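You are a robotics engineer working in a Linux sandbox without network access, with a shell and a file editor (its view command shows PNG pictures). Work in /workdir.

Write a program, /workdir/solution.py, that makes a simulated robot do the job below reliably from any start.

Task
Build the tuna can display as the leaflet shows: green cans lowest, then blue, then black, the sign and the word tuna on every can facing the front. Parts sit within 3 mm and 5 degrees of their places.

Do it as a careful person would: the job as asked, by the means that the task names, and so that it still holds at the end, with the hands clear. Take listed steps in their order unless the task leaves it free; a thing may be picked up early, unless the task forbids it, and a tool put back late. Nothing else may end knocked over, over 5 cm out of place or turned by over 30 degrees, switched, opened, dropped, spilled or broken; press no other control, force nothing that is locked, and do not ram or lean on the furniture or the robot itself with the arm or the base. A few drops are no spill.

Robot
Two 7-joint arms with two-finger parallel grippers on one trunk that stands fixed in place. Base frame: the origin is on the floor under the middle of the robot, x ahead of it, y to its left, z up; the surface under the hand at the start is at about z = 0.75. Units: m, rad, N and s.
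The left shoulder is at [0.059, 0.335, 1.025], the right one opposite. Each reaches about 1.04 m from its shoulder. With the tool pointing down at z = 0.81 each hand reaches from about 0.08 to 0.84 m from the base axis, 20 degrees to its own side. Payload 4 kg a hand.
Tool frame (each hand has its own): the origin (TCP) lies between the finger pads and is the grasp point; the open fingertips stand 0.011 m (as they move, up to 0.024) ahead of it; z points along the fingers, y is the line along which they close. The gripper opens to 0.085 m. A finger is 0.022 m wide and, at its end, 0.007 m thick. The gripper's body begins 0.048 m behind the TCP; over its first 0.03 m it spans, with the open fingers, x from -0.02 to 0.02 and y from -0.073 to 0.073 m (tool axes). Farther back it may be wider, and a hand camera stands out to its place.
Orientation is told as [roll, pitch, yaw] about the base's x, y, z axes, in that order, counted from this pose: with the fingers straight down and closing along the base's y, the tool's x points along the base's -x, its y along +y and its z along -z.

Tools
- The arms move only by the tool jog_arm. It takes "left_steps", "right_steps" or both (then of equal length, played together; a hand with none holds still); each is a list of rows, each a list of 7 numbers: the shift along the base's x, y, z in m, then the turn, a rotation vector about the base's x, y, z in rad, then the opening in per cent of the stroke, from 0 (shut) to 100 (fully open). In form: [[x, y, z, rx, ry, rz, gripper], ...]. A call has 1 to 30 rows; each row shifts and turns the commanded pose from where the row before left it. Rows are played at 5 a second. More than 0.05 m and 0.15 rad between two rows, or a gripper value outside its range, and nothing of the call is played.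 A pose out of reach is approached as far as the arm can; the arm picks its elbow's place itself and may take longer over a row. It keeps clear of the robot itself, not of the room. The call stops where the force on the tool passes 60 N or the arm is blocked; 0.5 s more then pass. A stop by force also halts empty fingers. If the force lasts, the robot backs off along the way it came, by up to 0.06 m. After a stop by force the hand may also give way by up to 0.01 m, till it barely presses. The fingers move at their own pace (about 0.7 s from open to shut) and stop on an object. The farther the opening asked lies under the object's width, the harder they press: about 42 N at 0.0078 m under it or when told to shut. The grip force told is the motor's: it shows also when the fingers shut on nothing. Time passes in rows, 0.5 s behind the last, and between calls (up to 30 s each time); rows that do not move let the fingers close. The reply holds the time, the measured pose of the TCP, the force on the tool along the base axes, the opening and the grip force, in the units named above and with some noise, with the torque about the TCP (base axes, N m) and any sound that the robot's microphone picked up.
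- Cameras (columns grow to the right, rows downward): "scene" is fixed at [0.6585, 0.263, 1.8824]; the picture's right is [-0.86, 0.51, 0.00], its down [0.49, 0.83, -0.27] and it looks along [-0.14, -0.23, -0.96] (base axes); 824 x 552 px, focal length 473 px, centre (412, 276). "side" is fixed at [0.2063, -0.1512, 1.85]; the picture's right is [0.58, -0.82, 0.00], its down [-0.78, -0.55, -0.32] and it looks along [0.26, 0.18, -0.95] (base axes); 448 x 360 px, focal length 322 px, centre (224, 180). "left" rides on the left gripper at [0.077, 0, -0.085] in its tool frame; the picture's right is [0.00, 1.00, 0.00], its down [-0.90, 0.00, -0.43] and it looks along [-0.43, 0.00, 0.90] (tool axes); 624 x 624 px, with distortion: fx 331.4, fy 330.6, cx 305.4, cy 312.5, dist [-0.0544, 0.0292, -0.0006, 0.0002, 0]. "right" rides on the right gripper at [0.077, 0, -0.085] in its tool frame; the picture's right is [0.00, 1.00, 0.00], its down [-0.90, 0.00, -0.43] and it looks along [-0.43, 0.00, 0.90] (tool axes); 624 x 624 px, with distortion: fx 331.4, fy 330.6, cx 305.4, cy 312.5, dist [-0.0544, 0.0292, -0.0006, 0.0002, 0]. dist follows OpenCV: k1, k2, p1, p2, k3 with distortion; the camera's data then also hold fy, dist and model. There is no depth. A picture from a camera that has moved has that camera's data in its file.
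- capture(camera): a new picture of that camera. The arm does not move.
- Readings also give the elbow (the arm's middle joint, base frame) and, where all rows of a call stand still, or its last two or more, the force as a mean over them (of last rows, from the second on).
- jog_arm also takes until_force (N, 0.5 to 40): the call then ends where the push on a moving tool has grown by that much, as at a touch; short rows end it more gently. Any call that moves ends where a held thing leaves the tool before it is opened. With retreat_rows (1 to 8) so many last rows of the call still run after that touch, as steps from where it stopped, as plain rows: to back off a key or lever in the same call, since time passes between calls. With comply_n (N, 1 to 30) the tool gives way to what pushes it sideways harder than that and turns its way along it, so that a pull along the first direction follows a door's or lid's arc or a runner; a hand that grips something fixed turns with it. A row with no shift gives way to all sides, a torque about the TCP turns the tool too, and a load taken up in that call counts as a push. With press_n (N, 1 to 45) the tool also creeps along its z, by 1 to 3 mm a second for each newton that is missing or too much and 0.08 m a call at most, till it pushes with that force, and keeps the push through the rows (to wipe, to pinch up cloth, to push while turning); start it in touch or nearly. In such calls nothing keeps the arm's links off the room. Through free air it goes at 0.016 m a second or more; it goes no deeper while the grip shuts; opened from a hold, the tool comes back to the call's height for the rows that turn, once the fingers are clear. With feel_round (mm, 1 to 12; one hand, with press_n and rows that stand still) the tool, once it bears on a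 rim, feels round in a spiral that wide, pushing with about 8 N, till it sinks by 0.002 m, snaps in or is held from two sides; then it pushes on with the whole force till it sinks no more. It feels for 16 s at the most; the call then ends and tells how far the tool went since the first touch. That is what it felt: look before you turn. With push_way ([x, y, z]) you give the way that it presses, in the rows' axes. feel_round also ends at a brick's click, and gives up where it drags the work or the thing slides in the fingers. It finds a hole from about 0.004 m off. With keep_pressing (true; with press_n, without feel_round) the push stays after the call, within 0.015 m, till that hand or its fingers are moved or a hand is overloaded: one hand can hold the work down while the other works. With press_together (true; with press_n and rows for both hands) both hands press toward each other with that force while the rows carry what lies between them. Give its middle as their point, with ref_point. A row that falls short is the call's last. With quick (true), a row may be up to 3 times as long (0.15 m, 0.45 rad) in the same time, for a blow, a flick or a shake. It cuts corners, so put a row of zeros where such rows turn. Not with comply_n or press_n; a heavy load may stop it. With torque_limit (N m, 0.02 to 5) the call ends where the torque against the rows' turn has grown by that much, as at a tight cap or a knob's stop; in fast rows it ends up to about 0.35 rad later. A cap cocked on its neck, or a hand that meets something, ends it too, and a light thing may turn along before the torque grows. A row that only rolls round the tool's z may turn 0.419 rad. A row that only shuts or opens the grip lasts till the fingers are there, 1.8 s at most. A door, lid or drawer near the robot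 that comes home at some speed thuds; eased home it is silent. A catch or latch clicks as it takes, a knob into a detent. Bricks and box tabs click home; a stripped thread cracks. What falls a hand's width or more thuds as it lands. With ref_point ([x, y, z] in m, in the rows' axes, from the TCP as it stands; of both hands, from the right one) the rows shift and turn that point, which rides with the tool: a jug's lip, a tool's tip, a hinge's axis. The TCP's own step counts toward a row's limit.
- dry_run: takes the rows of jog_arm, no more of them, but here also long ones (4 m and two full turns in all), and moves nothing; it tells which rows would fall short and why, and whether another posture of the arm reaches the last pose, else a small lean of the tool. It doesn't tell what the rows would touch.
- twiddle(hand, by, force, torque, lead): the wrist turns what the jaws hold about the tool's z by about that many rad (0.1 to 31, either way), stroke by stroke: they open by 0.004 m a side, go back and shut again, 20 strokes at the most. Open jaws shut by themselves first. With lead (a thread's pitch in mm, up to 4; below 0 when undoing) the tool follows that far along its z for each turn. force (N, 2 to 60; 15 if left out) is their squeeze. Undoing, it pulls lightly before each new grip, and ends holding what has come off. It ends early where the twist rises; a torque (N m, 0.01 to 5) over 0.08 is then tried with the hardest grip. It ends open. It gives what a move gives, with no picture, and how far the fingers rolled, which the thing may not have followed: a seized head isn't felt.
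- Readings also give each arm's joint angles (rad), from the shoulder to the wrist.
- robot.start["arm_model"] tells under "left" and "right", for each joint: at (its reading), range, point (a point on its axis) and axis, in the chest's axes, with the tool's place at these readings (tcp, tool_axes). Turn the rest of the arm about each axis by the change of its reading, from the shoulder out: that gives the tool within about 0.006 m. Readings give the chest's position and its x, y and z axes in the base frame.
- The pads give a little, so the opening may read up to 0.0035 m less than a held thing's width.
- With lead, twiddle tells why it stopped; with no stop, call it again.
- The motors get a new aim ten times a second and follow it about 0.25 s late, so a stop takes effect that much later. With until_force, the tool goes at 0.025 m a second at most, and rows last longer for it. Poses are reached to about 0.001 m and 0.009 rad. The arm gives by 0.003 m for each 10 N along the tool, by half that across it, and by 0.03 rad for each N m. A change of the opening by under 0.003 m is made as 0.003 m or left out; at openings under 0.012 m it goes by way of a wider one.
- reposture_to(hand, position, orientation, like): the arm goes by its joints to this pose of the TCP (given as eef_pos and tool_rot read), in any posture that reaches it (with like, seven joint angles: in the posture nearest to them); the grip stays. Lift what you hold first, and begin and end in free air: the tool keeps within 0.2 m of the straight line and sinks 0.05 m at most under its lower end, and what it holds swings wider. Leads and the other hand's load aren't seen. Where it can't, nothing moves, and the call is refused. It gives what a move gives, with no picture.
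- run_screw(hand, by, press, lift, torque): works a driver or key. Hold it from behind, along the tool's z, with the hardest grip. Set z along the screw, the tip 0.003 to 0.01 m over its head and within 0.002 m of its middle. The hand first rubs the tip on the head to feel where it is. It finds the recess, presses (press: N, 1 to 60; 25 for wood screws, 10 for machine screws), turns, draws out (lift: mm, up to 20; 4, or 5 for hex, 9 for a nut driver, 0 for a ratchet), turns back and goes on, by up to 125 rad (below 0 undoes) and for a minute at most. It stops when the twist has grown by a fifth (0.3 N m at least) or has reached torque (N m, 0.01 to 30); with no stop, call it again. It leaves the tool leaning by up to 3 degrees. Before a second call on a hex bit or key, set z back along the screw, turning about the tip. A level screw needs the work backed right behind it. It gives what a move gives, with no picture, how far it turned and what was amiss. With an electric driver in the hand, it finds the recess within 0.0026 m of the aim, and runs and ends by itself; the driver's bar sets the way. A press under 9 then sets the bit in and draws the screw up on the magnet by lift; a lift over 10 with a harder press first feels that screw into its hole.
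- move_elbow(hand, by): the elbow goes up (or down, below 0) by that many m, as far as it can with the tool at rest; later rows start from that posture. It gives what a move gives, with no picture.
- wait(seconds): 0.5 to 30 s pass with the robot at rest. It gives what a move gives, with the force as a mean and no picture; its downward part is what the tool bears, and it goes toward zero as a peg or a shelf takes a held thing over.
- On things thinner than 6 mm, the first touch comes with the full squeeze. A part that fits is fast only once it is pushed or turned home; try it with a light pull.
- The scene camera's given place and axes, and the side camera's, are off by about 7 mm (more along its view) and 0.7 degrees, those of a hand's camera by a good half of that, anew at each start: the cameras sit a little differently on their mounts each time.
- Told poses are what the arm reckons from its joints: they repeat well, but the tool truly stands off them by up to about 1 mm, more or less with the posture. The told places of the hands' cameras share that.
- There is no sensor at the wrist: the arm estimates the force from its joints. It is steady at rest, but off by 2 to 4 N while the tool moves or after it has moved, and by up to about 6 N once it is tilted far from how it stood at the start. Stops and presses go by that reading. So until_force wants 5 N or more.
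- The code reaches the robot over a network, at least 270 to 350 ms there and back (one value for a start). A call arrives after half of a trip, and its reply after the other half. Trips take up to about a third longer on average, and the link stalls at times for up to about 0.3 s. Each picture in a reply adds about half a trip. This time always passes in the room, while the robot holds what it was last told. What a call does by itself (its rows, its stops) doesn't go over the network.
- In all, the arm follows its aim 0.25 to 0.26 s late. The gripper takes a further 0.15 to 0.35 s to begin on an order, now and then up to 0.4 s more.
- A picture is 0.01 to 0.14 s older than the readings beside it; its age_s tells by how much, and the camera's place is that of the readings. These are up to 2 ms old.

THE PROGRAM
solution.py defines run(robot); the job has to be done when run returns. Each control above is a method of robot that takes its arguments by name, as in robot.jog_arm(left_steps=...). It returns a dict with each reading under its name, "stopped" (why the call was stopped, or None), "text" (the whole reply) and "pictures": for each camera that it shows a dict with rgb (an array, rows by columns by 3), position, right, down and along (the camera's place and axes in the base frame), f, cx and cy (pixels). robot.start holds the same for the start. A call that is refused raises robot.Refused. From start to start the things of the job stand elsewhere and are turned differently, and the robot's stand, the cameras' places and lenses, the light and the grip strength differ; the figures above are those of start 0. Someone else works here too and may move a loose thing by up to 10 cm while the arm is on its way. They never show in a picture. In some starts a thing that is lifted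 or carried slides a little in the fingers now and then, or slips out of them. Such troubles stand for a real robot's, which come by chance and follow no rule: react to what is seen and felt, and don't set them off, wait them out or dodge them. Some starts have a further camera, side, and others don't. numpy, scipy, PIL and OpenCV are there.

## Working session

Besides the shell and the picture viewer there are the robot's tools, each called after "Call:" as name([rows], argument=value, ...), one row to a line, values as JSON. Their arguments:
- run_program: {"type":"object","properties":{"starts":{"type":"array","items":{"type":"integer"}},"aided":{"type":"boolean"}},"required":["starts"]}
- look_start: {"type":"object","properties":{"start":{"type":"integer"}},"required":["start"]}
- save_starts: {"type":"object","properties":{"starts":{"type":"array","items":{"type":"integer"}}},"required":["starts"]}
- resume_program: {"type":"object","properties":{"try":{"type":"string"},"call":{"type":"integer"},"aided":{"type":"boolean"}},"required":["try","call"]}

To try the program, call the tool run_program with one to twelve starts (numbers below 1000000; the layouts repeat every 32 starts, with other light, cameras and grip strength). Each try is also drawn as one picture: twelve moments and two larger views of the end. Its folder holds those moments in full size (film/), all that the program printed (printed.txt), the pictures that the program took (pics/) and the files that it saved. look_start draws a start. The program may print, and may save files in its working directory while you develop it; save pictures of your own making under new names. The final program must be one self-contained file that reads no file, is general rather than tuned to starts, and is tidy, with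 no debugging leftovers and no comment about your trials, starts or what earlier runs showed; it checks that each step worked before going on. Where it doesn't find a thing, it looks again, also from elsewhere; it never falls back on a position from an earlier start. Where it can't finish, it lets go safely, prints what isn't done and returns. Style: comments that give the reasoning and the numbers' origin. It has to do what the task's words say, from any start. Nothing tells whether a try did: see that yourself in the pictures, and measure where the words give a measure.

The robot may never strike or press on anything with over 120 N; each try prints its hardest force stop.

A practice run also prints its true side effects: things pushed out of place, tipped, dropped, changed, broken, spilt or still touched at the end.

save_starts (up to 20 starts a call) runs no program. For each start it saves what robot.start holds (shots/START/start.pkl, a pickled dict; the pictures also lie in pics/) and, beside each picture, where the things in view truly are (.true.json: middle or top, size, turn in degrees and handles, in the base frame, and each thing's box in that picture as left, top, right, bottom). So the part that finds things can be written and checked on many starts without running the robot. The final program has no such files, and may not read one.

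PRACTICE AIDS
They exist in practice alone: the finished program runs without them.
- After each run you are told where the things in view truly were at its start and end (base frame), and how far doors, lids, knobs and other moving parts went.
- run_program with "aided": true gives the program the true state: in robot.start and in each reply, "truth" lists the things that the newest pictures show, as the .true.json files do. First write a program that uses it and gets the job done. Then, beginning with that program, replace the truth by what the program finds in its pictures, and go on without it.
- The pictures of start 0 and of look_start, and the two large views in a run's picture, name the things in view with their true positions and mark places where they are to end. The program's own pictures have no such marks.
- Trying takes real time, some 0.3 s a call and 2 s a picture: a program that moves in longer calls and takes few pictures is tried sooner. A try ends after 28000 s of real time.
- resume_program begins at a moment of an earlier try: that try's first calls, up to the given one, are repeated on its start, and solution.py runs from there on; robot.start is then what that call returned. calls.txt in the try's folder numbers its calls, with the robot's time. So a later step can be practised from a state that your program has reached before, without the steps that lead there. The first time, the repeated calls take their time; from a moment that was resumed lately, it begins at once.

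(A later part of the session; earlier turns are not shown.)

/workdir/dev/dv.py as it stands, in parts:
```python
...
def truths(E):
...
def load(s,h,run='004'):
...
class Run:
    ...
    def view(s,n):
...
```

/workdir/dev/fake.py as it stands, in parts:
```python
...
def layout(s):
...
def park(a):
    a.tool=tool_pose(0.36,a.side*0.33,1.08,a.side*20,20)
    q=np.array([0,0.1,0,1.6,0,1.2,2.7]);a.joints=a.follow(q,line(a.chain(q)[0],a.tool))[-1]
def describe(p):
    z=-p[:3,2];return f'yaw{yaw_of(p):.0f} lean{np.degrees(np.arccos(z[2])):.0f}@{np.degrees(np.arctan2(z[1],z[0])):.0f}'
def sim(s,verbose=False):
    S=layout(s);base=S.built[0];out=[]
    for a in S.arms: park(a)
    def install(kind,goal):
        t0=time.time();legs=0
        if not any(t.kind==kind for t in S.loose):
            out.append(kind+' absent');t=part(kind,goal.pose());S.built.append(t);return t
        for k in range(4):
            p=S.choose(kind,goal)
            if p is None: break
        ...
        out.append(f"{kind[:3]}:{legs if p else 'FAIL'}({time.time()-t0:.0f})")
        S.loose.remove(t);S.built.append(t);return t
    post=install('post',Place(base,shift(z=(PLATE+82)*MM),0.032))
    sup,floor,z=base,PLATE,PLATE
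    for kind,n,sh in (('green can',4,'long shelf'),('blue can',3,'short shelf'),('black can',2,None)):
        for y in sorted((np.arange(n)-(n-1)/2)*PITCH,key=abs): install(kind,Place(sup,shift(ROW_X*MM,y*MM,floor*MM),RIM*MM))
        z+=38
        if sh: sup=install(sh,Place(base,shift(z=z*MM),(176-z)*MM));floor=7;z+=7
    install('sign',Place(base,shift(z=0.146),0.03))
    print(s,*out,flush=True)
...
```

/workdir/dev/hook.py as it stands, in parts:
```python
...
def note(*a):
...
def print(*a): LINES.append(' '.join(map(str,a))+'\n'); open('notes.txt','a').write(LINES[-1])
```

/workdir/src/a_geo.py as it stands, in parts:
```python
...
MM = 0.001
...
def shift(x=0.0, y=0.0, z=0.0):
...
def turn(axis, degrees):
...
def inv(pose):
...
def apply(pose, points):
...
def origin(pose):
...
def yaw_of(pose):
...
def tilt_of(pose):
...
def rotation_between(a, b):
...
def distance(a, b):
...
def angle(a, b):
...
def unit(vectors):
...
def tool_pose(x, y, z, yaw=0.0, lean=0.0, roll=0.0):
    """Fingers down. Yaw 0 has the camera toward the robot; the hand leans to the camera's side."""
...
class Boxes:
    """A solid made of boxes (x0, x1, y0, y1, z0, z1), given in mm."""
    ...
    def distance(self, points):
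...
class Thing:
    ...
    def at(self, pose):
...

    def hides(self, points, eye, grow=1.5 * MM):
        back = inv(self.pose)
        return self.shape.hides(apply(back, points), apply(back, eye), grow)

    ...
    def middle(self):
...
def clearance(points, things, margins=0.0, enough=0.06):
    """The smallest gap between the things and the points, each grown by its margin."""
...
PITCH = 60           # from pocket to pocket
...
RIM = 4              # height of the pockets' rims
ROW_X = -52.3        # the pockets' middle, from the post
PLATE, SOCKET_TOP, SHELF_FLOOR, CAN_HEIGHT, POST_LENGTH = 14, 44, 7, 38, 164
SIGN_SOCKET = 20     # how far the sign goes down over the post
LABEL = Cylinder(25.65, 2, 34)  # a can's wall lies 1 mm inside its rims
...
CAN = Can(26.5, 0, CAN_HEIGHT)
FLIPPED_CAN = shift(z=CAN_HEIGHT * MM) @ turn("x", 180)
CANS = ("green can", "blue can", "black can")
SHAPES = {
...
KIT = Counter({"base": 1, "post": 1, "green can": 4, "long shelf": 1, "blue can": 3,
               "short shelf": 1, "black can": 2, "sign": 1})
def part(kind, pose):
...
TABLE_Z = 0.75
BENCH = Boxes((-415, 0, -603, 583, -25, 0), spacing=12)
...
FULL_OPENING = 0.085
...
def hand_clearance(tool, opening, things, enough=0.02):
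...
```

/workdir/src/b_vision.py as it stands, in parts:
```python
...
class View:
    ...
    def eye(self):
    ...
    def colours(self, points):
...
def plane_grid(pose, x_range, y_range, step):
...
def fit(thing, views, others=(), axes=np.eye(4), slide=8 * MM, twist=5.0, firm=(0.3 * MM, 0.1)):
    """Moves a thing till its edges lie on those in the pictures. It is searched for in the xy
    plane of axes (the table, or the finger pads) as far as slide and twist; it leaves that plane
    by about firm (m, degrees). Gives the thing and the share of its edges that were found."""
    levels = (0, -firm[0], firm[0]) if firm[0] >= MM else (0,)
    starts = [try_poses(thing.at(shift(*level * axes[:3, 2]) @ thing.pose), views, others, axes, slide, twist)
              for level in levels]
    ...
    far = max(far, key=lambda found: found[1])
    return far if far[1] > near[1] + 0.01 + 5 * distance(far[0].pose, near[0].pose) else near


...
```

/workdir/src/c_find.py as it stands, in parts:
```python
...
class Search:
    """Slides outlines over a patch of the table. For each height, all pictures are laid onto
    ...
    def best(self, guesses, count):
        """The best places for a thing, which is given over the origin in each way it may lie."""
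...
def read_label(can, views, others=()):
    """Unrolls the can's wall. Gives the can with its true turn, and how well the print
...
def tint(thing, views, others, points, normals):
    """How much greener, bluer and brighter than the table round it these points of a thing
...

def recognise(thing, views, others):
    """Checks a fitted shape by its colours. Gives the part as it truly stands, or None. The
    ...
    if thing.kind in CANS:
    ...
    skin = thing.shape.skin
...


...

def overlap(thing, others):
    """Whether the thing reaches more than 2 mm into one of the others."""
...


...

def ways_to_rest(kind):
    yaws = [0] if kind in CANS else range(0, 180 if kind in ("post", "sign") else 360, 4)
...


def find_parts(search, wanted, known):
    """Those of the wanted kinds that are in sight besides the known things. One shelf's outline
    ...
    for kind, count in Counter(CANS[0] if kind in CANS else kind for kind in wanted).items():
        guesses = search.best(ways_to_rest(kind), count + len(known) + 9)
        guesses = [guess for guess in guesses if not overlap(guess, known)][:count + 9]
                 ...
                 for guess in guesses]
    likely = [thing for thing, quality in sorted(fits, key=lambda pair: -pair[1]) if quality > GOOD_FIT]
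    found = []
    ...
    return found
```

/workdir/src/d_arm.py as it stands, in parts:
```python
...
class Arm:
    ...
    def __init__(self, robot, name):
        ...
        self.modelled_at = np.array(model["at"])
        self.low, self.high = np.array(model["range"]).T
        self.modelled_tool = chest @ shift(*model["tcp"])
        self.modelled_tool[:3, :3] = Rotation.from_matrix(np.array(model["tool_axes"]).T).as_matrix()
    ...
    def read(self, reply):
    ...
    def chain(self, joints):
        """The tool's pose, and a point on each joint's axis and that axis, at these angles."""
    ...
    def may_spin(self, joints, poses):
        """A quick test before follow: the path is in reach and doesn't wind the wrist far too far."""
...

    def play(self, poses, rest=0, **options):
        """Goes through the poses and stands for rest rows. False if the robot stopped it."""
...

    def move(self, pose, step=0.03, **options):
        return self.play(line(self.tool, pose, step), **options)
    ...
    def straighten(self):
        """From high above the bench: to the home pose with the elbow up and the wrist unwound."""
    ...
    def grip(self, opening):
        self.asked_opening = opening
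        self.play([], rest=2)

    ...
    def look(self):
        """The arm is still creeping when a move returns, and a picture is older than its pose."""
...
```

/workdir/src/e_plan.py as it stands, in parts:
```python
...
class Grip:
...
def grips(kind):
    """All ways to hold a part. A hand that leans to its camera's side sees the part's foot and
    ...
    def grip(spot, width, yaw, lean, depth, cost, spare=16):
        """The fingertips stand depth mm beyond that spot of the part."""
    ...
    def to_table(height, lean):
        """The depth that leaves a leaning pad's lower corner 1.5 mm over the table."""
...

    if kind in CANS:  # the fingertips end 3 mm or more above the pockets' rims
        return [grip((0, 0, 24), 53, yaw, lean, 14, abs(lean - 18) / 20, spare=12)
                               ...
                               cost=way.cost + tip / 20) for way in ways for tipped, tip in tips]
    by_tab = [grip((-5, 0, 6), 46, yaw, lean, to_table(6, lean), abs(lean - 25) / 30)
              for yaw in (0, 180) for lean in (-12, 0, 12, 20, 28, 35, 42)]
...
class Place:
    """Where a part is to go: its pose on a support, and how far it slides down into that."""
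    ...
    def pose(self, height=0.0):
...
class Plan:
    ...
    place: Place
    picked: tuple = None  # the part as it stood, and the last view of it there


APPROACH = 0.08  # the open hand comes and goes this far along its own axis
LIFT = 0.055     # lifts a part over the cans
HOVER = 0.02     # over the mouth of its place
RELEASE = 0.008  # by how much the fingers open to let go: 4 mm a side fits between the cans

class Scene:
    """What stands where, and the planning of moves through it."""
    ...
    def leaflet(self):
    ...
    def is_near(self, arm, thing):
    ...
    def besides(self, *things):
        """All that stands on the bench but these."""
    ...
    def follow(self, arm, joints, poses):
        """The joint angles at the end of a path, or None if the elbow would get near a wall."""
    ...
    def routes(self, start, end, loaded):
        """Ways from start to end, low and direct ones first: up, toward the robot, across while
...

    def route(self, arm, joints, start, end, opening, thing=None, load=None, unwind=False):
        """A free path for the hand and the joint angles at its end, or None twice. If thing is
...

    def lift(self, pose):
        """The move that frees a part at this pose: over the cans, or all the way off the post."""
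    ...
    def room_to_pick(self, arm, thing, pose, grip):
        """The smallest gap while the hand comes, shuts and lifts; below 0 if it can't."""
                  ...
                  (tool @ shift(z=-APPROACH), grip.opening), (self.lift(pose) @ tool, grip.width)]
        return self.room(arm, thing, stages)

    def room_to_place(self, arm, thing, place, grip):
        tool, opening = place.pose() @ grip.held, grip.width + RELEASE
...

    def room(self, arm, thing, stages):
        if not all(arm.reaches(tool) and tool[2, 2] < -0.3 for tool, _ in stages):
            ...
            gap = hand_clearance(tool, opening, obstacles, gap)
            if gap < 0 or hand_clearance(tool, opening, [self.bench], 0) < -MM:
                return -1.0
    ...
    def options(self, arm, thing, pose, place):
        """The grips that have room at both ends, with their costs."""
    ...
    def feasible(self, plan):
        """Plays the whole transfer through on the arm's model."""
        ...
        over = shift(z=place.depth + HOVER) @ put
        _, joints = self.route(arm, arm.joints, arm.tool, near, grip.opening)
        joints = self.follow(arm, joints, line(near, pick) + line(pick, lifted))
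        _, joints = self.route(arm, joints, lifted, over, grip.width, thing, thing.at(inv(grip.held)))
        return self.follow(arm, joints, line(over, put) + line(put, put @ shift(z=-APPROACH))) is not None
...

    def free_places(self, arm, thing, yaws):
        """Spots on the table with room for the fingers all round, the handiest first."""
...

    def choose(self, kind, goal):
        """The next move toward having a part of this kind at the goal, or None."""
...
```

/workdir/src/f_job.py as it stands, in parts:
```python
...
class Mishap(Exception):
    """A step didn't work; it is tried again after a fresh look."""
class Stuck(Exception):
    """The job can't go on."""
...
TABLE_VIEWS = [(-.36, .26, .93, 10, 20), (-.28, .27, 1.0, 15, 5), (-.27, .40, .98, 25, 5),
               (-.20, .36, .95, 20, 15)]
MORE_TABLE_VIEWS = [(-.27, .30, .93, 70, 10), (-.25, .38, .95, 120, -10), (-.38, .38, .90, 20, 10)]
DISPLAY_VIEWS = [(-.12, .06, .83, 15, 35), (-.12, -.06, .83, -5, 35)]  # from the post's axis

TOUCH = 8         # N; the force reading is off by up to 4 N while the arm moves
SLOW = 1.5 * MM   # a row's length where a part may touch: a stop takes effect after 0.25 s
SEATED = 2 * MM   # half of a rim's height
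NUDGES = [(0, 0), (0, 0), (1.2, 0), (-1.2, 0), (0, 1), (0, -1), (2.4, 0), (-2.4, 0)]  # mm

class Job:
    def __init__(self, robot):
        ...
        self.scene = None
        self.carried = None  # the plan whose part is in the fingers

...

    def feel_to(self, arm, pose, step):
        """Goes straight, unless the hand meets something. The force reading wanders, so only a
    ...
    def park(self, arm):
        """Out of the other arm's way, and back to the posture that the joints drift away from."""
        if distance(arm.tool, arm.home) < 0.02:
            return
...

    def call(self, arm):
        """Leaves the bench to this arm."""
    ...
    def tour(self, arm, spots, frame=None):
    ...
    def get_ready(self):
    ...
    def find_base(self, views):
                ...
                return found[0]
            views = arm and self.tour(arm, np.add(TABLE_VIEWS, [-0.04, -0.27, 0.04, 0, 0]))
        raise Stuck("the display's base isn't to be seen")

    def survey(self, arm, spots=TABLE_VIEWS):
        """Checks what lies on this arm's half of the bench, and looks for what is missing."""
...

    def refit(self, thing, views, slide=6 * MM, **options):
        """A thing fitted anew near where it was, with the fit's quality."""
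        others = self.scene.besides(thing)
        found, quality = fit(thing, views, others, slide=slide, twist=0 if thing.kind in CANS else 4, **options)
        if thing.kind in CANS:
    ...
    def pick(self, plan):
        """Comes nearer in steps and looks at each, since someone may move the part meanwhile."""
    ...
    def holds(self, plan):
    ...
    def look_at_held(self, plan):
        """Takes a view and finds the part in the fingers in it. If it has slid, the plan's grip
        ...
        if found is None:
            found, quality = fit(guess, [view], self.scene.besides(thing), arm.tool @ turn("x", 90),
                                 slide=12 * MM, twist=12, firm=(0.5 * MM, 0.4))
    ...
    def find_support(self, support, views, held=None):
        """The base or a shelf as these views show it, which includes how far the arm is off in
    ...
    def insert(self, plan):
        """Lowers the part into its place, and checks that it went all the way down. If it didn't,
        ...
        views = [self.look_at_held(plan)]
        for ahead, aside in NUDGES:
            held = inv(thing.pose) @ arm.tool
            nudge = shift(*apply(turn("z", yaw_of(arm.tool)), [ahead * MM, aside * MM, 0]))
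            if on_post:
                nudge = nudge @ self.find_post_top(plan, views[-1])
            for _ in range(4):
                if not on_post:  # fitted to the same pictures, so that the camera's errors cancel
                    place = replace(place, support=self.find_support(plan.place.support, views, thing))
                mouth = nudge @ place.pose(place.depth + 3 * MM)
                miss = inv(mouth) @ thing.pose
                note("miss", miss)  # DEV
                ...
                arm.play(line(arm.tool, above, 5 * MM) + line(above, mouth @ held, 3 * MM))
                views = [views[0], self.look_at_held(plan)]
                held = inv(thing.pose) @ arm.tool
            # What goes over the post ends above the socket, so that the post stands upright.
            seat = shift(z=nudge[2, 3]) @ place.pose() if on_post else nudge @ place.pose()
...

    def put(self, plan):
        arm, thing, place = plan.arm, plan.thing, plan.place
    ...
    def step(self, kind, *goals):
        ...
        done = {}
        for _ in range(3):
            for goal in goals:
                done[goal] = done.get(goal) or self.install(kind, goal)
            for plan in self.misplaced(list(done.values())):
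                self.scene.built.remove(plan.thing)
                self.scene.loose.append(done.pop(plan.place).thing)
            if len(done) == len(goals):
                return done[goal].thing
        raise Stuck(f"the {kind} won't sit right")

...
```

```bash
cd /workdir && python3 - <<'E'
def edit(p,*pairs):
    s=open(p).read()
    for a,b in pairs:
        if isinstance(a,tuple):
            i=s.index(a[0]);j=s.index(a[1],i) if a[1] else len(s);s=s[:i]+b+s[j:]
        else:
            assert s.count(a)==1,(a,s.count(a));s=s.replace(a,b)
    open(p,'w').write(s)
import inspect
open('dev/ed.py','w').write('''def edit(p,*pairs):
    """pairs: (old,new) or ((from,up_to_or_None),new)"""
    p='/workdir/'+p;s=open(p).read()
    for a,b in pairs:
        if isinstance(a,tuple):
            i=s.index(a[0]);j=s.index(a[1],i) if a[1] else len(s);s=s[:i]+b+s[j:]
        else:
            assert s.count(a)==1,(a,s.count(a));s=s.replace(a,b)
    open(p,'w').write(s)
''')
edit('src/a_geo.py',
('FLIPPED_CAN = shift(z=CAN_HEIGHT * MM) @ turn("x", 180)\n',''),
('''    def hides(self, points, eye, grow=1.5 * MM):''','''    def flipped(self, axis):
        """The same outline, half a turn round one of its own axes."""
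        centre = shift(*self.shape.ball[0])
        return self.at(self.pose @ centre @ turn(axis, 180) @ inv(centre))

    def hides(self, points, eye, grow=1.5 * MM):'''))
edit('src/b_vision.py',("0.01 + 5 * distance","0.01 + 8 * distance"),
('''    levels = (0, -firm[0]''','''    if thing.kind in CANS and abs(thing.pose[:3, 2] @ axes[:3, 2]) > 0.9:
        twist = 0  # its outline doesn't tell that
    levels = (0, -firm[0]'''))
edit('src/c_find.py',
(('def recognise(','def overlap('),'''def recognise_sign(sign, views, others):
    """The sign is cream in front and else blue. Its title is darker than the line below, and
    its socket darker than its top."""

    def patch(x, y, z, normal):
        points = Boxes((*x, *y, *z)).skin.repeat(3, axis=0)
        return tint(sign, views, others, points, np.array(normal))

    def darker(a, b):
        return b[2] - a[2] if a.any() and b.any() else 0.0

    blue = [patch((x, x), (-55, 55), (8, 42), [x / 12, 0, 0])[1] for x in (-12, 12)]
    rims = [patch((-8, 8), (25, 55), (z, z), [0, 0, z / 25 - 1]) for z in (0, 50)]
    holes = [patch((-3, 3), (-10, 10), (z, z), [0, 0, z / 25 - 1]) for z in (0, 50)]
    if not any(blue) or max(*blue, rims[0][1], rims[1][1]) < 0.25:
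        return None
    x = 12 if (blue[0] > 0.25 if blue[0] else blue[1] < 0.25) else -12
    lines = [patch((x, x), (-52, 52), z, [x / 12, 0, 0]) for z in ((15, 21), (29, 35))]
    upright = darker(lines[1], lines[0]) + darker(holes[0], rims[0]) - darker(holes[1], rims[1])
    recognise_sign.info = np.array([darker(lines[1], lines[0]), darker(holes[0], rims[0]), darker(holes[1], rims[1])])  # DEV
    sign = sign.flipped("z") if x > 0 else sign
    return sign if upright + 0.2 * sign.pose[2, 2] > 0 else sign.flipped("x")


def recognise(thing, views, others):
    """Checks a fitted shape by its colours. Gives the part as it truly lies, or None. The limits
    lie midway between the tints of the parts and that of the bare table, which is 0."""
    if thing.kind == "sign":
        return recognise_sign(thing, views, others)
    if thing.kind in CANS:
        wall = LABEL.wall(np.arange(0, 6.3, 0.1), np.arange(5, 32, 3)[:, None] * MM).reshape(-1, 3)
        green, blue, _ = tint(thing, views, others, wall, unit(wall * [1, 1, 0]))
        can = part("green can" if green > 0.05 else "blue can" if blue > 0.16 else "black can", thing.pose)
        (can, match), (flipped, other) = (read_label(way, views, others) for way in (can, can.flipped("x")))
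        return None if max(match, other) < 0.4 else flipped if other > match + 0.1 * can.pose[2, 2] else can
    skin = thing.shape.skin
    _, blue, light = tint(thing, views, others, 0.8 * skin + 0.2 * skin.mean(axis=0), thing.pose[2, :3])
    fitting = {"post": blue < -0.15, "base": blue > 0.25}.get(thing.kind, light > -0.1)
    return thing if fitting else None


def attitudes(kind):
    """How a part is laid out, and how else its outline may stand once it has been dropped."""
    up, flat, on_side = np.eye(4), turn("y", 90), turn("x", 90)
    return {"post": [flat, on_side], "sign": [up, flat, on_side]}.get(kind, [up, flat] if kind in CANS else [up])


def resting(kind, attitude):
    """A part on the table, with its middle over the origin."""
    thing = part(kind, attitude)
    return thing.at(shift(*-thing.middle[:2], TABLE_Z - thing.skin[:, 2].min()) @ attitude)


'''),
(('def ways_to_rest','def find_parts'),''),
(('        guesses = search.best(ways_to_rest','    likely = '),'''        for attitude in attitudes(kind)[:None if fallen else 1]:
            span = 1 if kind in CANS and attitude[2, 2] > 0.9 else 180 if kind in ("post", "sign", *CANS) else 360
            guesses = [resting(kind, turn("z", yaw) @ attitude) for yaw in range(0, span, 4)]
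            guesses = [guess for guess in search.best(guesses, count + len(known) + 9) if not overlap(guess, known)]
            fits += [fit(guess, search.views, known, slide=4 * MM, twist=3) for guess in guesses[:count + 9]]
'''),
('def find_parts(search, wanted, known):','def find_parts(search, wanted, known, fallen=False):'))
edit('src/d_arm.py',
('''        self.low, self.high = np.array(model["range"]).T
''','''        self.low, self.high = np.add(model["range"], [0.2, -0.2]).T  # the robot shuns the ends
'''),
(('    def play(self','    def move('),'''    def rows(self, poses):
        percent = float(np.clip(100 * self.asked_opening / FULL_OPENING, 0, 100))
        return [[*(origin(b) - origin(a)).tolist(), *rotation_between(a, b).round(6).tolist(), percent]
                for a, b in zip([self.tool, *poses], poses)]

    def can_play(self, poses):
        """Asks the robot itself: near a singular posture its joints may go another way."""
        some = poses[::-1][::1 + len(poses) // 30][::-1]
        return f"{self.name} hand would fall short" not in self.robot.dry_run(**{self.name + "_steps": self.rows(some)})

    def play(self, poses, **options):
        """Goes through the poses. False if the robot stopped it."""
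        rows = self.rows(poses)
        for first in range(0, len(rows), 30):
            self.read(self.robot.jog_arm(**{self.name + "_steps": rows[first:first + 30]}, **options))
            if self.stopped:
                return False
        return True

'''),
("self.play([], rest=2)","self.play([self.tool] * 2)"))
edit('src/e_plan.py',
(('    if kind in CANS:  # the fingertips','    by_tab = '),'''    def turned(ways, pose):
        return [replace(way, before=pose @ way.before, held=pose @ way.held) for way in ways]

    if kind in CANS:  # the fingertips end 3 mm or more above the pockets' rims
        ways = [grip((0, 0, 24), 53, yaw, lean, 14, abs(lean - 18) / 20, spare=12)
                for lean in (-45, 45, -12, 0, 10, 18, 28) for yaw in range(0, 360, 15)]
        return ways + turned(ways[:48], part(kind, np.eye(4)).flipped("x").pose)
    if kind == "post":  # either end may go down and either face to the front
        ways = [grip((0, 0, z), width, yaw, lean, to_table(half, 90 - lean), abs(lean - 48) / 20 + abs(z) / 60)
                for width, half, yaw in ((30, 6, 0), (12, 15, 90))
                for z in (-25, 0, 25, 50) for lean in (40, 48, 56, 65, 80)]
        return [replace(way, before=turn("x", a) @ turn("z", b) @ way.held)
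                for way in ways for a in (0, 180) for b in (0, 180)]
    if kind == "sign":
        ways = [grip((0, 0, 36), 24, yaw, lean, 18, abs(lean - 20) / 30, spare=24)
                for yaw in (90, 270) for lean in (-45, -30, -15, 0, 15, 25, 35, 45)]
        # Close to the wall the hand has to lean out: shutting, the fingers tip the sign to them.
        tips = [(shift(side * 12 * MM) @ turn("y", side * tip) @ shift(-side * 12 * MM), tip)
                for side in (-1, 1) for tip in (10, 20, 30)]
        ways += [replace(way, before=tipped @ way.held, opening=(48 + tip) * MM, cost=way.cost + tip / 20)
                 for way in ways for tipped, tip in tips]
        fallen = [grip((0, 0, 2), 50, yaw, lean, to_table(14, lean), 1) for yaw in (90, 270) for lean in (-45, 45)]
        return ways + [way for side in (90, -90) for way in turned(fallen, shift(z=25 * MM) @ turn("y", side))]
'''),
("LIFT = 0.055     # lifts a part over the cans\nHOVER = 0.02     # over the mouth of its place\n",
 "SAG = 0.012      # room that is left under a part, in case it slides down in the fingers\nLIFT = 0.06      # lifts a part over the cans\nHOVER = 0.025    # over the mouth of its place\n"),
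(('    def route(self','    def lift('),'''    def free_routes(self, arm, joints, start, end, opening, thing=None, load=None):
        """Free paths for the hand, each with the joint angles at its end. If thing is carried,
        load is that thing in the tool's frame."""
        obstacles = [self.bench, *self.obstacles(arm, thing)]

        def gap(pose):
            skin = apply(pose, load.skin if load else np.zeros((0, 3)))
            carried = clearance(np.r_[skin, skin - [0, 0, SAG]], obstacles, enough=0.01)
            return min(hand_clearance(pose, opening, obstacles, 0.01), carried)

        needed = min(0.008, gap(start) - 0.5 * MM, gap(end) - 0.5 * MM)
        for paths in self.routes(start, end, load):
            for path in sorted(paths, key=len)[:2]:
                if arm.may_spin(joints, [start, *path]) and all(gap(pose) > needed for pose in path[::4]):
                    after = self.follow(arm, joints, path)
                    if after is not None and all(gap(pose) > needed for pose in path):
                        yield path, after

    def arrive(self, arm, joints, *trip):
        """The joint angles after the best free path, or None."""
        return None if joints is None else next((after for _, after in self.free_routes(arm, joints, *trip)), None)

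'''),
("_, joints = self.route(arm, arm.joints,","joints = self.arrive(arm, arm.joints,"),
("_, joints = self.route(arm, joints,","joints = self.arrive(arm, joints,"),
(('    def free_places(','    def choose('),'''    def free_places(self, arm, thing, ways):
        """Spots on the table with room for the fingers all round, the handiest first, each in
        all of these attitudes."""
        spots = itertools.product(np.arange(-0.36, -0.08, 0.04), np.arange(0.2, 0.52, 0.05))
        for x, y in sorted(spots, key=lambda spot: np.hypot(spot[0] + 0.26, spot[1] - 0.3)):
            for attitude in ways:
                place = Place(self.bench, shift(x, arm.side * y, -TABLE_Z) @ resting(thing.kind, attitude).pose)
                on_bench = BENCH.distance(apply(place.offset, thing.shape.skin) * [1, 1, 0]).max() <= 0
                if on_bench and clearance(thing.at(place.pose()).skin, self.obstacles(arm, thing)) > 0.02:
                    yield place

    def plan_stopover(self, arm, thing, goal):
        """A move to a spot on the table from where a new grip gets farther. One grip tips a part
        by a quarter turn, round the line along which the fingers close. So what is upside down
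        goes onto its side first, and so does a sign that lies flat."""
        yaws = yaw_of(goal.pose()) + arm.side * np.array([20, -20, 70, -70, 115, -115, 160, -160])
        sideways = thing.pose[2, 2] < -0.7 or (thing.kind == "sign" and abs(thing.pose[2, 0]) > 0.7)
        rolls = range(0, 360, 90 if thing.kind in CANS else 180)
        ways = [turn("x", 90) @ turn("z", roll) for roll in rolls] if sideways else attitudes(thing.kind)[:1]
        ways = [turn("z", yaw) @ way for yaw in yaws for way in ways]
        for place in itertools.islice(self.free_places(arm, thing, ways), 120):
            fallen = thing.kind != "post" and tilt_of(thing.pose) > 10
            if fallen or any(self.options(arm, thing, place.pose(), goal)):
                plan = self.plan(arm, thing, place)
                if plan:
                    return plan
        return None

'''))
E
grep -n "FLIPPED_CAN\|resting(\|\.route(" src/*.py dev/fake.py
```

```text
src/c_find.py:177:def resting(kind, attitude):
src/c_find.py:199:            guesses = [resting(kind, turn("z", yaw) @ attitude) for yaw in range(0, span, 4)]
src/e_plan.py:219:                place = Place(self.bench, shift(x, arm.side * y, -TABLE_Z) @ resting(thing.kind, attitude).pose)
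src/f_job.py:41:        path, _ = self.scene.route(arm, arm.joints, arm.tool, pose, opening, thing, load, unwind)
dev/fake.py:32:            p1,j=S.route(a,a.joints,a.tool,near,g.opening);j1=S.follow(a,j,line(near,pick));j=S.follow(a,j1,line(pick,lifted))
dev/fake.py:33:            p2,j=S.route(a,j,lifted,over,g.width,t,t.at(inv(g.held)));j2=S.follow(a,j,line(over,put))
```

```bash
cd /workdir/dev && python3 - <<'E'
from ed import edit
edit('src/c_find.py',('turn("y", 90), turn("x", 90)\n','turn("y", 90), turn("x", -90)\n'))
edit('src/e_plan.py',('''    picked: tuple = None  # the part as it stood, and the last view of it there
''','''    picked: tuple = None  # once it is gripped: the part as it stood, and the last view of it there
'''))
edit('src/f_job.py',
(('        self.carried = None  # the plan','    def feel_to('),'''        self.begun = None    # the plan that is under way
        self.carried = None  # the same, while its part is in the fingers

    # ------------------------------------------------------------------------ getting about

    def travel(self, arm, pose, unwind=False):
        """Along a free path; False if there is none. With unwind, the wrist ends as at home."""
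        thing = self.carried.thing if self.carried and self.carried.arm is arm else None
        load = thing and thing.at(inv(self.carried.grip.held))
        opening = arm.opening if thing else arm.asked_opening
        for _ in range(2):
            routes = self.scene.free_routes(arm, arm.joints, arm.tool, pose, opening, thing, load)
            paths = (path for path, joints in routes if not unwind or abs(joints - arm.POSTURE)[4:].max() < 1.5)
            path = next(filter(arm.can_play, itertools.islice(paths, 8)), None)
            if path is None:
                break
            _ = arm.follow(arm.joints, path)[-1]  # DEV
            if not arm.play(path):
                raise Mishap(f"The {arm.name} arm was {arm.stopped}.")
            if abs(arm.joints - _).max() > 0.3: note("joints differ", arm.joints, _)  # DEV
            if distance(arm.tool, pose) < 0.01 and angle(arm.tool, pose) < 4:
                return True
            print("   SHORT", arm.joints)  # DEV
        note("no route", arm.name, unwind, pose)  # DEV
        return False

'''),
(('        if distance(arm.tool, arm.home) < 0.02:','    def call('),'''        for _ in range(3):
            unturned = tool_pose(*origin(arm.home), yaw_of(arm.tool))
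            if (distance(arm.tool, arm.home) < 0.02 or self.travel(arm, arm.home, unwind=True)
                    or self.travel(arm, unturned)):
                return arm.straighten()
            self.feel_to(arm, shift(-0.02, 0, 0.05) @ arm.tool, 5 * MM)
        raise Stuck(f"the {arm.name} arm has no free way back")

'''),
(('    def survey(','    def refit('),'''    def survey(self, arm, spots=TABLE_VIEWS, fallen=False):
        """Looks for the missing parts on this arm's half of the bench."""
        scene = self.scene
        views = self.tour(arm, spots)
        x, y, _ = origin(scene.bench.pose)
        search = Search(views, (x - 0.44, x + 0.02), sorted([y - 0.1 * arm.side, y + 0.62 * arm.side]),
                        2 * MM, [scene.leaflet])
        scene.loose += find_parts(search, scene.missing, scene.besides(), fallen)
        note("survey", *[t for t in scene.loose if scene.is_near(arm, t)])  # DEV
        return views

    def find_missing(self, first):
        """Looks for parts that aren't accounted for: first with this arm, then from elsewhere."""
        for arm in sorted(self.arms, key=lambda arm: arm is not first):
            for spots in (TABLE_VIEWS, MORE_TABLE_VIEWS, MIDDLE_VIEWS):
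                if self.scene.missing:
                    if spots is not TABLE_VIEWS: print("   MISSING", self.scene.missing)  # DEV
                    self.park(arm)
                    self.survey(arm, spots, fallen=True)

'''),
("np.add(TABLE_VIEWS, [-0.04, -0.27, 0.04, 0, 0])","MIDDLE_VIEWS"),
("DISPLAY_VIEWS = [","MIDDLE_VIEWS = [(-.38, .02, .98, 10, 20), (-.32, .12, 1.02, 15, 5), (-.27, .16, .98, -10, 15)]\nDISPLAY_VIEWS = ["),
("twist=0 if thing.kind in CANS else 4, **options)","twist=4, **options)"),
(('            found, quality = fit(guess, [view], self.scene.besides(thing), arm.tool','            if thing.kind in CANS:\n                found = track'),'''            pads, fits = arm.tool @ turn("x", 90), []
            for swing in (0, 18, -18, 36, -36):  # held off its middle, it may swing round the pads
                swung = guess.at(pads @ turn("z", swing) @ inv(pads) @ guess.pose)
                fits.append(fit(swung, [view], self.scene.besides(thing), pads, 0.018, 12, (0.5 * MM, 0.4)))
                if fits[0][1] > 0.62:
                    break
            found, quality = max(fits, key=lambda found: found[1])
            if quality < 0.45:
                note("held?", quality, found)  # DEV
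                raise Mishap(f"The {thing.kind} has shifted too far in the fingers.")
'''),
('''        for ahead, aside in NUDGES:
            held = inv(thing.pose) @ arm.tool
''','''        for ahead, aside in NUDGES:
'''),
('''                mouth = nudge @ place.pose(place.depth + 3 * MM)
''','''                if self.scene.room_to_place(arm, thing, plan.place, plan.grip, -2 * MM) < -2 * MM:
                    raise Mishap(f"The {thing.kind} has slid so that the hand has no room.")
                mouth, held = nudge @ place.pose(place.depth + 3 * MM), inv(thing.pose) @ arm.tool
'''),
('''                views = [views[0], self.look_at_held(plan)]
                held = inv(thing.pose) @ arm.tool
''','''                views = [views[0], self.look_at_held(plan)]
            held = inv(thing.pose) @ arm.tool
'''),
("NUDGES = [(0, 0), (0, 0), (1.2, 0), (-1.2, 0), (0, 1), (0, -1), (2.4, 0), (-2.4, 0)]","NUDGES = [(0, 0), (1.2, 0), (-1.2, 0), (0, 1.1), (0, -1.1), (2.4, 0), (-2.4, 0)]"),
(('    def put(',None),'''    def set_down(self, arm, pose):
        """Lowers the hand to this pose, or till what it holds stands on the table."""
        if self.feel_to(arm, shift(z=5 * MM) @ pose, 3 * MM):
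            arm.move(shift(z=-MM) @ pose, SLOW, until_force=TOUCH)

    def let_go(self, arm, opening):
        arm.grip(opening)
        self.carried = None
        arm.move(arm.tool @ shift(z=-APPROACH), 0.015)

    def transfer(self, plan):
        arm, thing, place = plan.arm, plan.thing, plan.place
        note("PLAN", thing.kind, arm.name, place.support.kind, yaw_of(plan.grip.held), 180 - tilt_of(plan.grip.held))  # DEV
        self.begun = plan
        self.pick(plan)
        if not self.travel(arm, place.pose(place.depth + HOVER) @ plan.grip.held):
            raise Mishap(f"There is no free way for the {thing.kind}.")
        if place.support is self.scene.bench:
            self.look_at_held(plan)
            self.set_down(arm, place.pose() @ inv(thing.pose) @ arm.tool)
        else:
            self.insert(plan)
        self.let_go(arm, plan.grip.width + RELEASE)
        thing.pose, self.begun = place.pose(), None

    # ------------------------------------------------------------------------ after a mishap

    def set_aside(self, plan):
        """Puts what the hand holds on a free spot, or else back where it came from."""
        arm, thing, grip = plan.arm, plan.thing, plan.grip
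        yaws = yaw_of(plan.picked[0].pose) + np.array([0, 45, -45, 90, -90, 135, -135, 180])
        ways = [turn("z", yaw) @ attitude for attitude in attitudes(thing.kind) for yaw in yaws]
        spots = (place.pose() @ grip.held for place in self.scene.free_places(arm, thing, ways)
                 if self.scene.room_to_place(arm, thing, place, grip) >= 0)
        for pose in itertools.chain(itertools.islice(spots, 12), [plan.picked[1].tool]):
            if self.travel(arm, shift(z=LIFT) @ pose):
                self.set_down(arm, pose)
                return self.let_go(arm, grip.width + RELEASE)
        self.set_down(arm, shift(z=TABLE_Z - arm.tool[2, 3]) @ arm.tool)
        self.let_go(arm, grip.width + RELEASE)

    def empty_hand(self):
        """Backs out of the plan that is under way."""
        plan, arm = self.begun, self.begun.arm
        arm.grip(arm.asked_opening)  # a stop halts the fingers; if the part is gone, they shut
        if self.carried and self.holds(plan):
            self.set_aside(plan)
        elif self.carried:
            self.carried = None
            arm.look()  # DEV
            arm.move(shift(z=LIFT) @ arm.tool)
        elif distance(arm.tool, plan.thing.pose @ plan.grip.before) < APPROACH - 0.01:
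            self.let_go(arm, plan.grip.opening)

    def recover(self):
        """A part that falls or is moved may push others, so all on that side are found anew."""
        plan, scene = self.begun, self.scene
        self.empty_hand()
        self.begun = None
        scene.loose = [thing for thing in scene.loose
                       if thing is not plan.thing and not scene.is_near(plan.arm, thing)]
        self.find_missing(plan.arm)

    # ------------------------------------------------------------------------ the steps

    def misplaced(self, plans):
        """Looks at the display from the front. Gives the plans whose parts don't sit right."""
        base, arm = self.scene.built[0], plans[-1].arm
        views = self.tour(arm, DISPLAY_VIEWS, shift(*base.pose[:2, 3], plans[0].thing.middle[2]))
        as_seen = self.find_support(base, views).pose @ inv(base.pose)
        faulty = []
        for plan in plans:
            thing, seat = plan.thing, as_seen @ plan.place.pose()
            thing.pose = seat
            found, quality = self.refit(thing, views, firm=(MM, 1))
            if thing.kind == "sign":
                found = recognise(found, views, self.scene.besides(thing)) or found
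            note("review", quality, found, inv(seat) @ found.pose)  # DEV
            thing.pose = plan.place.pose()
            if quality < 0.35 or distance(found.pose, seat) > 3 * MM or angle(found.pose, seat) > 3.5:
                print("   BAD?", thing.kind)  # DEV
                thing.pose = inv(as_seen) @ found.pose
                faulty.append(plan)
        return faulty

    def step(self, kind, *goals):
        """One step of the leaflet. What doesn't sit right is taken out and put in again."""
        scene, done = self.scene, []
        for _ in range(8 + 5 * len(goals)):
            try:
                if self.begun:
                    self.recover()
                for arm in self.arms:
                    self.park(arm)
                if len(done) == len(goals):
                    for plan in self.misplaced(done):
                        done.remove(plan)
                        scene.built.remove(plan.thing)
                        scene.loose.append(plan.thing)
                    if len(done) == len(goals):
                        return done[0].thing
                    continue
                goal = next(goal for goal in goals if all(plan.place is not goal for plan in done))
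                plan = scene.choose(kind, goal)
                if plan is None:
                    raise Stuck(f"there is no {kind} that a hand can bring")
                self.transfer(plan)
                if plan.place is goal:
                    done.append(plan)
                    scene.loose.remove(plan.thing)
                    scene.built.append(plan.thing)
            except Mishap as mishap:
                print(mishap)
        raise Stuck(f"the {kind} won't go to its place")

    def build(self):
        self.get_ready()
        tier = base = self.scene.built[0]
        post = self.step("post", Place(base, shift(z=(PLATE + POST_LENGTH / 2) * MM), (SOCKET_TOP - PLATE) * MM))

        def on_post(depth):
            return Place(post, shift(z=(POST_LENGTH / 2 - depth) * MM), depth * MM)

        floor, free = PLATE, POST_LENGTH
        for kind, count, shelf_kind in zip(CANS, (4, 3, 2), ("long shelf", "short shelf", None)):
            row = sorted((np.arange(count) - (count - 1) / 2) * PITCH, key=abs)
            self.step(kind, *(Place(tier, shift(ROW_X * MM, y * MM, floor * MM), RIM * MM) for y in row))
            free -= CAN_HEIGHT
            if shelf_kind:
                tier = self.step(shelf_kind, on_post(free))
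                floor, free = SHELF_FLOOR, free - SHELF_FLOOR
        self.step("sign", on_post(SIGN_SOCKET))

    def finish(self):
        """Leaves the hands empty and clear."""
        if self.begun:
            self.empty_hand()
        for arm in self.arms if self.scene else ():
            self.park(arm)


def run(robot):
    job = Job(robot)
    try:
        job.build()
        print("The display is built.")
    except (Stuck, Mishap, robot.Refused) as reason:
        built = Counter(thing.kind for thing in job.scene.built) if job.scene else Counter()
        print("Not done:", reason, "Still to be placed:", ", ".join((KIT - built).elements()))
    try:
        job.finish()
    except (Stuck, Mishap, robot.Refused) as reason:
        print("The hands aren't clear:", reason)
'''))
edit('src/e_plan.py',
("def room_to_place(self, arm, thing, place, grip):","def room_to_place(self, arm, thing, place, grip, least=0.0):"),
('''3)]
        return self.room(arm, thing, stages)''','''3)]
        return self.room(arm, thing, stages, least)'''),
("def room(self, arm, thing, stages):","def room(self, arm, thing, stages, least=0.0):"),
("if gap < 0 or hand","if gap < least or hand"))
s=open('fake.py').read()
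s=s.replace("S.route(a,a.joints,a.tool,near,g.opening)","next(S.free_routes(a,a.joints,a.tool,near,g.opening))").replace("S.route(a,j,lifted,over,g.width,t,t.at(inv(g.held)))","next(S.free_routes(a,j,lifted,over,g.width,t,t.at(inv(g.held))))").replace("a.side*20,20)","a.side*20,0)").replace("[0,0.1,0,1.6,0,1.2,2.7]","a.POSTURE").replace("shift(z=0.146),0.03","shift(z=0.158),0.02").replace("176-z","178-z")
s=s.replace("def sim(s,verbose=False):\n    S=layout(s);","def sim(s,verbose=False,prep=None):\n    S=layout(s)\n    if prep: prep(S)\n    ").replace("range(4):\n            p=S","range(5):\n            p=S")
open('fake.py','w').write(s)
E
sed -i 's/raise Mishap(f"\(.\)\(.*[^.]\)")$/raise Mishap(f"\U\1\E\2.")/; s/raise Stuck(\(f\?\)"\(.\)\(.*[^.]\)")$/raise Stuck(\1"\U\2\E\3.")/' ../src/f_job.py
(python3 fake.py 0 1 2 3 4 5 6 7 > f1.out 2>&1 &) ; timeout 550 python3 fake.py 8 9 10 11 12 13 14 15 > f2.out 2>&1; sleep 5; cat f1.out f2.out
```

```text
0 pos:1(1) gre:1(3) gre:1(2) gre:1(2) gre:1(2) lon:1(1) blu:1(2) blu:1(2) blu:1(2) sho:1(0) bla:1(2) bla:1(2) sig:1(1)
1 pos:1(1) gre:1(4) gre:1(2) gre:1(4) gre:1(1) lon:1(3) blu:1(2) blu:1(2) blu:1(2) sho:1(0) bla:1(2) bla:1(2) sig:1(0)
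2 pos:1(1) gre:1(4) gre:1(2) gre:1(2) gre:1(2) lon:1(1) blu:1(2) blu:1(2) blu:1(2) sho:1(0) bla:1(2) bla:1(2) sig:1(1)
3 pos:1(1) gre:1(2) gre:1(1) gre:1(2) gre:1(2) lon:1(1) blu:1(2) blu:1(2) blu:1(4) sho:1(0) bla:1(2) bla:1(2) sig:1(1)
4 pos:1(1) gre:1(3) gre:1(2) gre:1(3) gre:1(2) lon:2(3) blu:1(2) blu:1(2) blu:1(3) sho:1(0) bla:1(2) bla:1(2) sig:1(1)
5 pos:1(3) gre:1(4) gre:1(2) gre:1(5) gre:1(2) lon:1(1) blu:1(4) blu:1(2) blu:1(3) sho:1(0) bla:1(2) bla:1(2) sig:1(0)
6 pos:1(1) gre:1(3) gre:1(2) gre:1(4) gre:1(2) lon:1(1) blu:1(2) blu:1(2) blu:1(2) sho:2(1) bla:1(2) bla:1(2) sig:1(1)
7 pos:1(1) gre:1(4) gre:1(2) gre:1(3) gre:1(2) lon:1(1) blu:1(2) blu:1(2) blu:1(2) sho:1(0) bla:1(2) bla:1(2) sig:1(1)
8 pos:1(1) gre:1(3) gre:1(2) gre:1(3) gre:1(2) lon:1(1) blu:1(2) blu:1(2) blu:1(3) sho:1(0) bla:1(2) bla:1(2) sig:1(1)
9 pos:1(2) gre:1(2) gre:1(2) gre:1(2) gre:1(2) lon:2(2) blu:1(2) blu:1(2) blu:1(110) sho:1(0) bla:1(2) bla:1(106) sig:1(0)
10 pos:2(2) gre:1(2) gre:1(1) gre:1(2) gre:1(2) lon:2(1) blu:1(2) blu:1(2) blu:1(2) sho:1(0) bla:1(2) bla:1(2) sig:1(1)
11 pos:1(2) gre:1(4) gre:1(2) gre:1(2) gre:1(2) lon:1(1) blu:1(2) blu:1(2) blu:1(3) sho:1(0) bla:1(2) bla:1(2) sig:1(1)
12 pos:1(1) gre:1(4) gre:1(1) gre:1(3) gre:1(2) lon:2(4) blu:1(2) blu:1(2) blu:1(2) sho:1(0) bla:1(2) bla:1(2) sig:2(2)
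13 pos:1(1) gre:1(2) gre:1(2) gre:1(2) gre:1(2) lon:1(0) blu:1(2) blu:1(2) blu:1(2) sho:1(0) bla:1(2) bla:1(2) sig:1(1)
14 pos:1(3) gre:1(3) gre:1(2) gre:1(2) gre:1(2) lon:1(1) blu:1(2) blu:1(2) blu:1(2) sho:1(1) bla:1(2) bla:1(2) sig:1(1)
15 pos:1(1) gre:1(2) gre:1(2) gre:1(2) gre:1(2) lon:2(3) blu:1(2) blu:1(2) blu:1(2) sho:1(0) bla:1(2) bla:1(1) sig:1(0)
```

```bash
cd /workdir/dev && cat > t.py <<'E'
from fake import *
import e_plan
class Done(Exception): pass
def ps(S,arm,thing,goal):
    print(thing.kind,thing.middle*1000,yaw_of(thing.pose),origin(goal.pose())*1000,origin(S.bench.pose))
    for c,g in sorted(S.options(arm,thing,thing.pose,goal),key=lambda o:o[0]):
        pick,put=thing.pose@g.before,goal.pose()@g.held;near=pick@shift(z=-APPROACH)
        print('%.1f'%c,describe(pick),describe(put),S.arrive(arm,arm.joints,arm.tool,near,g.opening),S.feasible(Plan(arm,thing,g,goal)))
    raise Done
Scene.plan_stopover=ps
try: sim(9)
except Done: pass
E
python3 t.py | head -20; cat > t2.py <<'E'
from dv import *
for s in range(1,9):
    R=Run(f'012_start{s}');sv=[e for e in R.states if e[2]=='survey'][1];sets=[[n for n in R.pics if n<=sv[1]][-4:]]
    if s not in(4,5,7): sets.append(list(R.pics)[-2:])
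    for ns in sets:
        V=[R.view(n) for n in ns];T=truths([{'truth':v.truth} for v in V])[0];sign=[t for t in T if t.kind=='sign'][0];oth=[t for t in T if t.kind!='sign']
        g=fit(sign,V,oth)[0];out=[recognise(h,V,oth) for h in(g.flipped('x'),g.flipped('y'),g.flipped('z'),g)]
        print(s,[o and round(angle(o.pose,g.pose)) for o in out],recognise_sign.info,end=' ')
    print()
E
python3 t2.py
```

```text
long shelf [753.33 553.   755.5 ] 180.0 [672.99 111.59 802.  ] [0.92 0.11 0.75]
-1.9 yaw90 lean25@-90 yaw-89 lean25@91 [0.06 1.24 0.34 0.44 0.11 1.45 1.61] False
-0.9 yaw-90 lean25@-90 yaw91 lean25@91 [ 0.14  1.28  0.84  0.45 -0.37  1.47 -1.41] False
1 [0, 0, 0, 0] [0.02 0.   0.02] 1 [None, None, None, None] [0.02 0.   0.02] 
2 [0, 0, 0, 0] [ 0.03  0.   -0.  ] 2 [None, None, None, None] [ 0.03  0.   -0.  ] 
3 [0, 0, 0, 0] [ 0.01  0.   -0.16] 3 [None, None, None, None] [ 0.01  0.   -0.16] 
4 [0, 0, 0, 0] [ 0.    0.   -0.04] 
5 [0, 0, 0, 0] [0.03 0.   0.02] 
6 [0, 0, 0, 0] [ 0.03  0.   -0.01] 6 [None, None, None, None] [ 0.03  0.   -0.01] 
7 [0, 0, 0, 0] [ 0.01  0.   -0.06] 
8 [0, 0, 0, 0] [ 0.04  0.   -0.01] 8 [None, None, None, None] [ 0.04  0.   -0.01] 
```

```bash
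cd /workdir/dev && sed -i 's/^def ps(S,arm,thing,goal):/old=Scene.plan_stopover\ndef ps(S,arm,thing,goal):\n    if thing.kind not in CANS: return old(S,arm,thing,goal)/' t.py && python3 t.py | head -14; cat > t3.py <<'E'
from dv import *
R=Run('012_start2');v=R.view(list(R.pics)[-1]);sign=[t for t in v.T if t.kind=='sign'][0];g=fit(sign,[v],[t for t in v.T if t is not sign])[0]
G=plane_grid(g.pose@shift(-.012)@turn('y',-90),(0,.05),(-.05,.05),.001);c=np.log(v.colours(G)+10).mean(1)
print(np.round((c[::2,2]-c[::2,0])*100));print(np.round((c[::2,0]-c[:,0].max())*100))
E
python3 t3.py
```

```text
blue can [ 606. -314.  769.] 57.00000000000001 [619.66 170.67 809.  ] [0.92 0.11 0.75]
[  1.   5.   9.   3.   2.   0. -14. -24. -19.  -2.   2.   2.   2.   2.  18.  24.  24.  19.   6.   3.   1.   1.   1.   5.   5.]
[-33. -13. -40.  -8.  -9.  -8. -17. -17. -19.  -6.  -4.  -4.  -4.  -3. -58. -57. -58. -54. -11.  -9.  -2.  -1.  -1. -11.  -4.]
```

```bash
cd /workdir/dev && cat > t.py <<'E'
from fake import *
class Done(Exception): pass
old=Scene.plan_stopover
def ps(S,arm,thing,goal):
    if thing.kind not in CANS: return old(S,arm,thing,goal)
    G=[g for g in grips(thing.kind) if S.room_to_place(arm,thing,goal,g)>=0]
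    print(arm.name,len(G),[describe(goal.pose()@g.held) for g in G][:30]);print(sum(S.room_to_pick(arm,thing,thing.pose,g)>=0 for g in grips(thing.kind)))
    print([(t.kind[:5],np.round(t.middle[:2]*1000)) for t in S.loose])
    t0=time.time();print(old(S,arm,thing,goal) is not None,time.time()-t0)
    raise Done
Scene.plan_stopover=ps
try: sim(9)
except Done: pass
E
python3 t.py
```

```text
right 0 []
116
[('blue ', array([ 606., -314.])), ('short', array([ 782., -200.])), ('black', array([656., -81.])), ('black', array([ 667., -191.])), ('sign', array([ 865., -210.]))]
False 101.56995511054993
```

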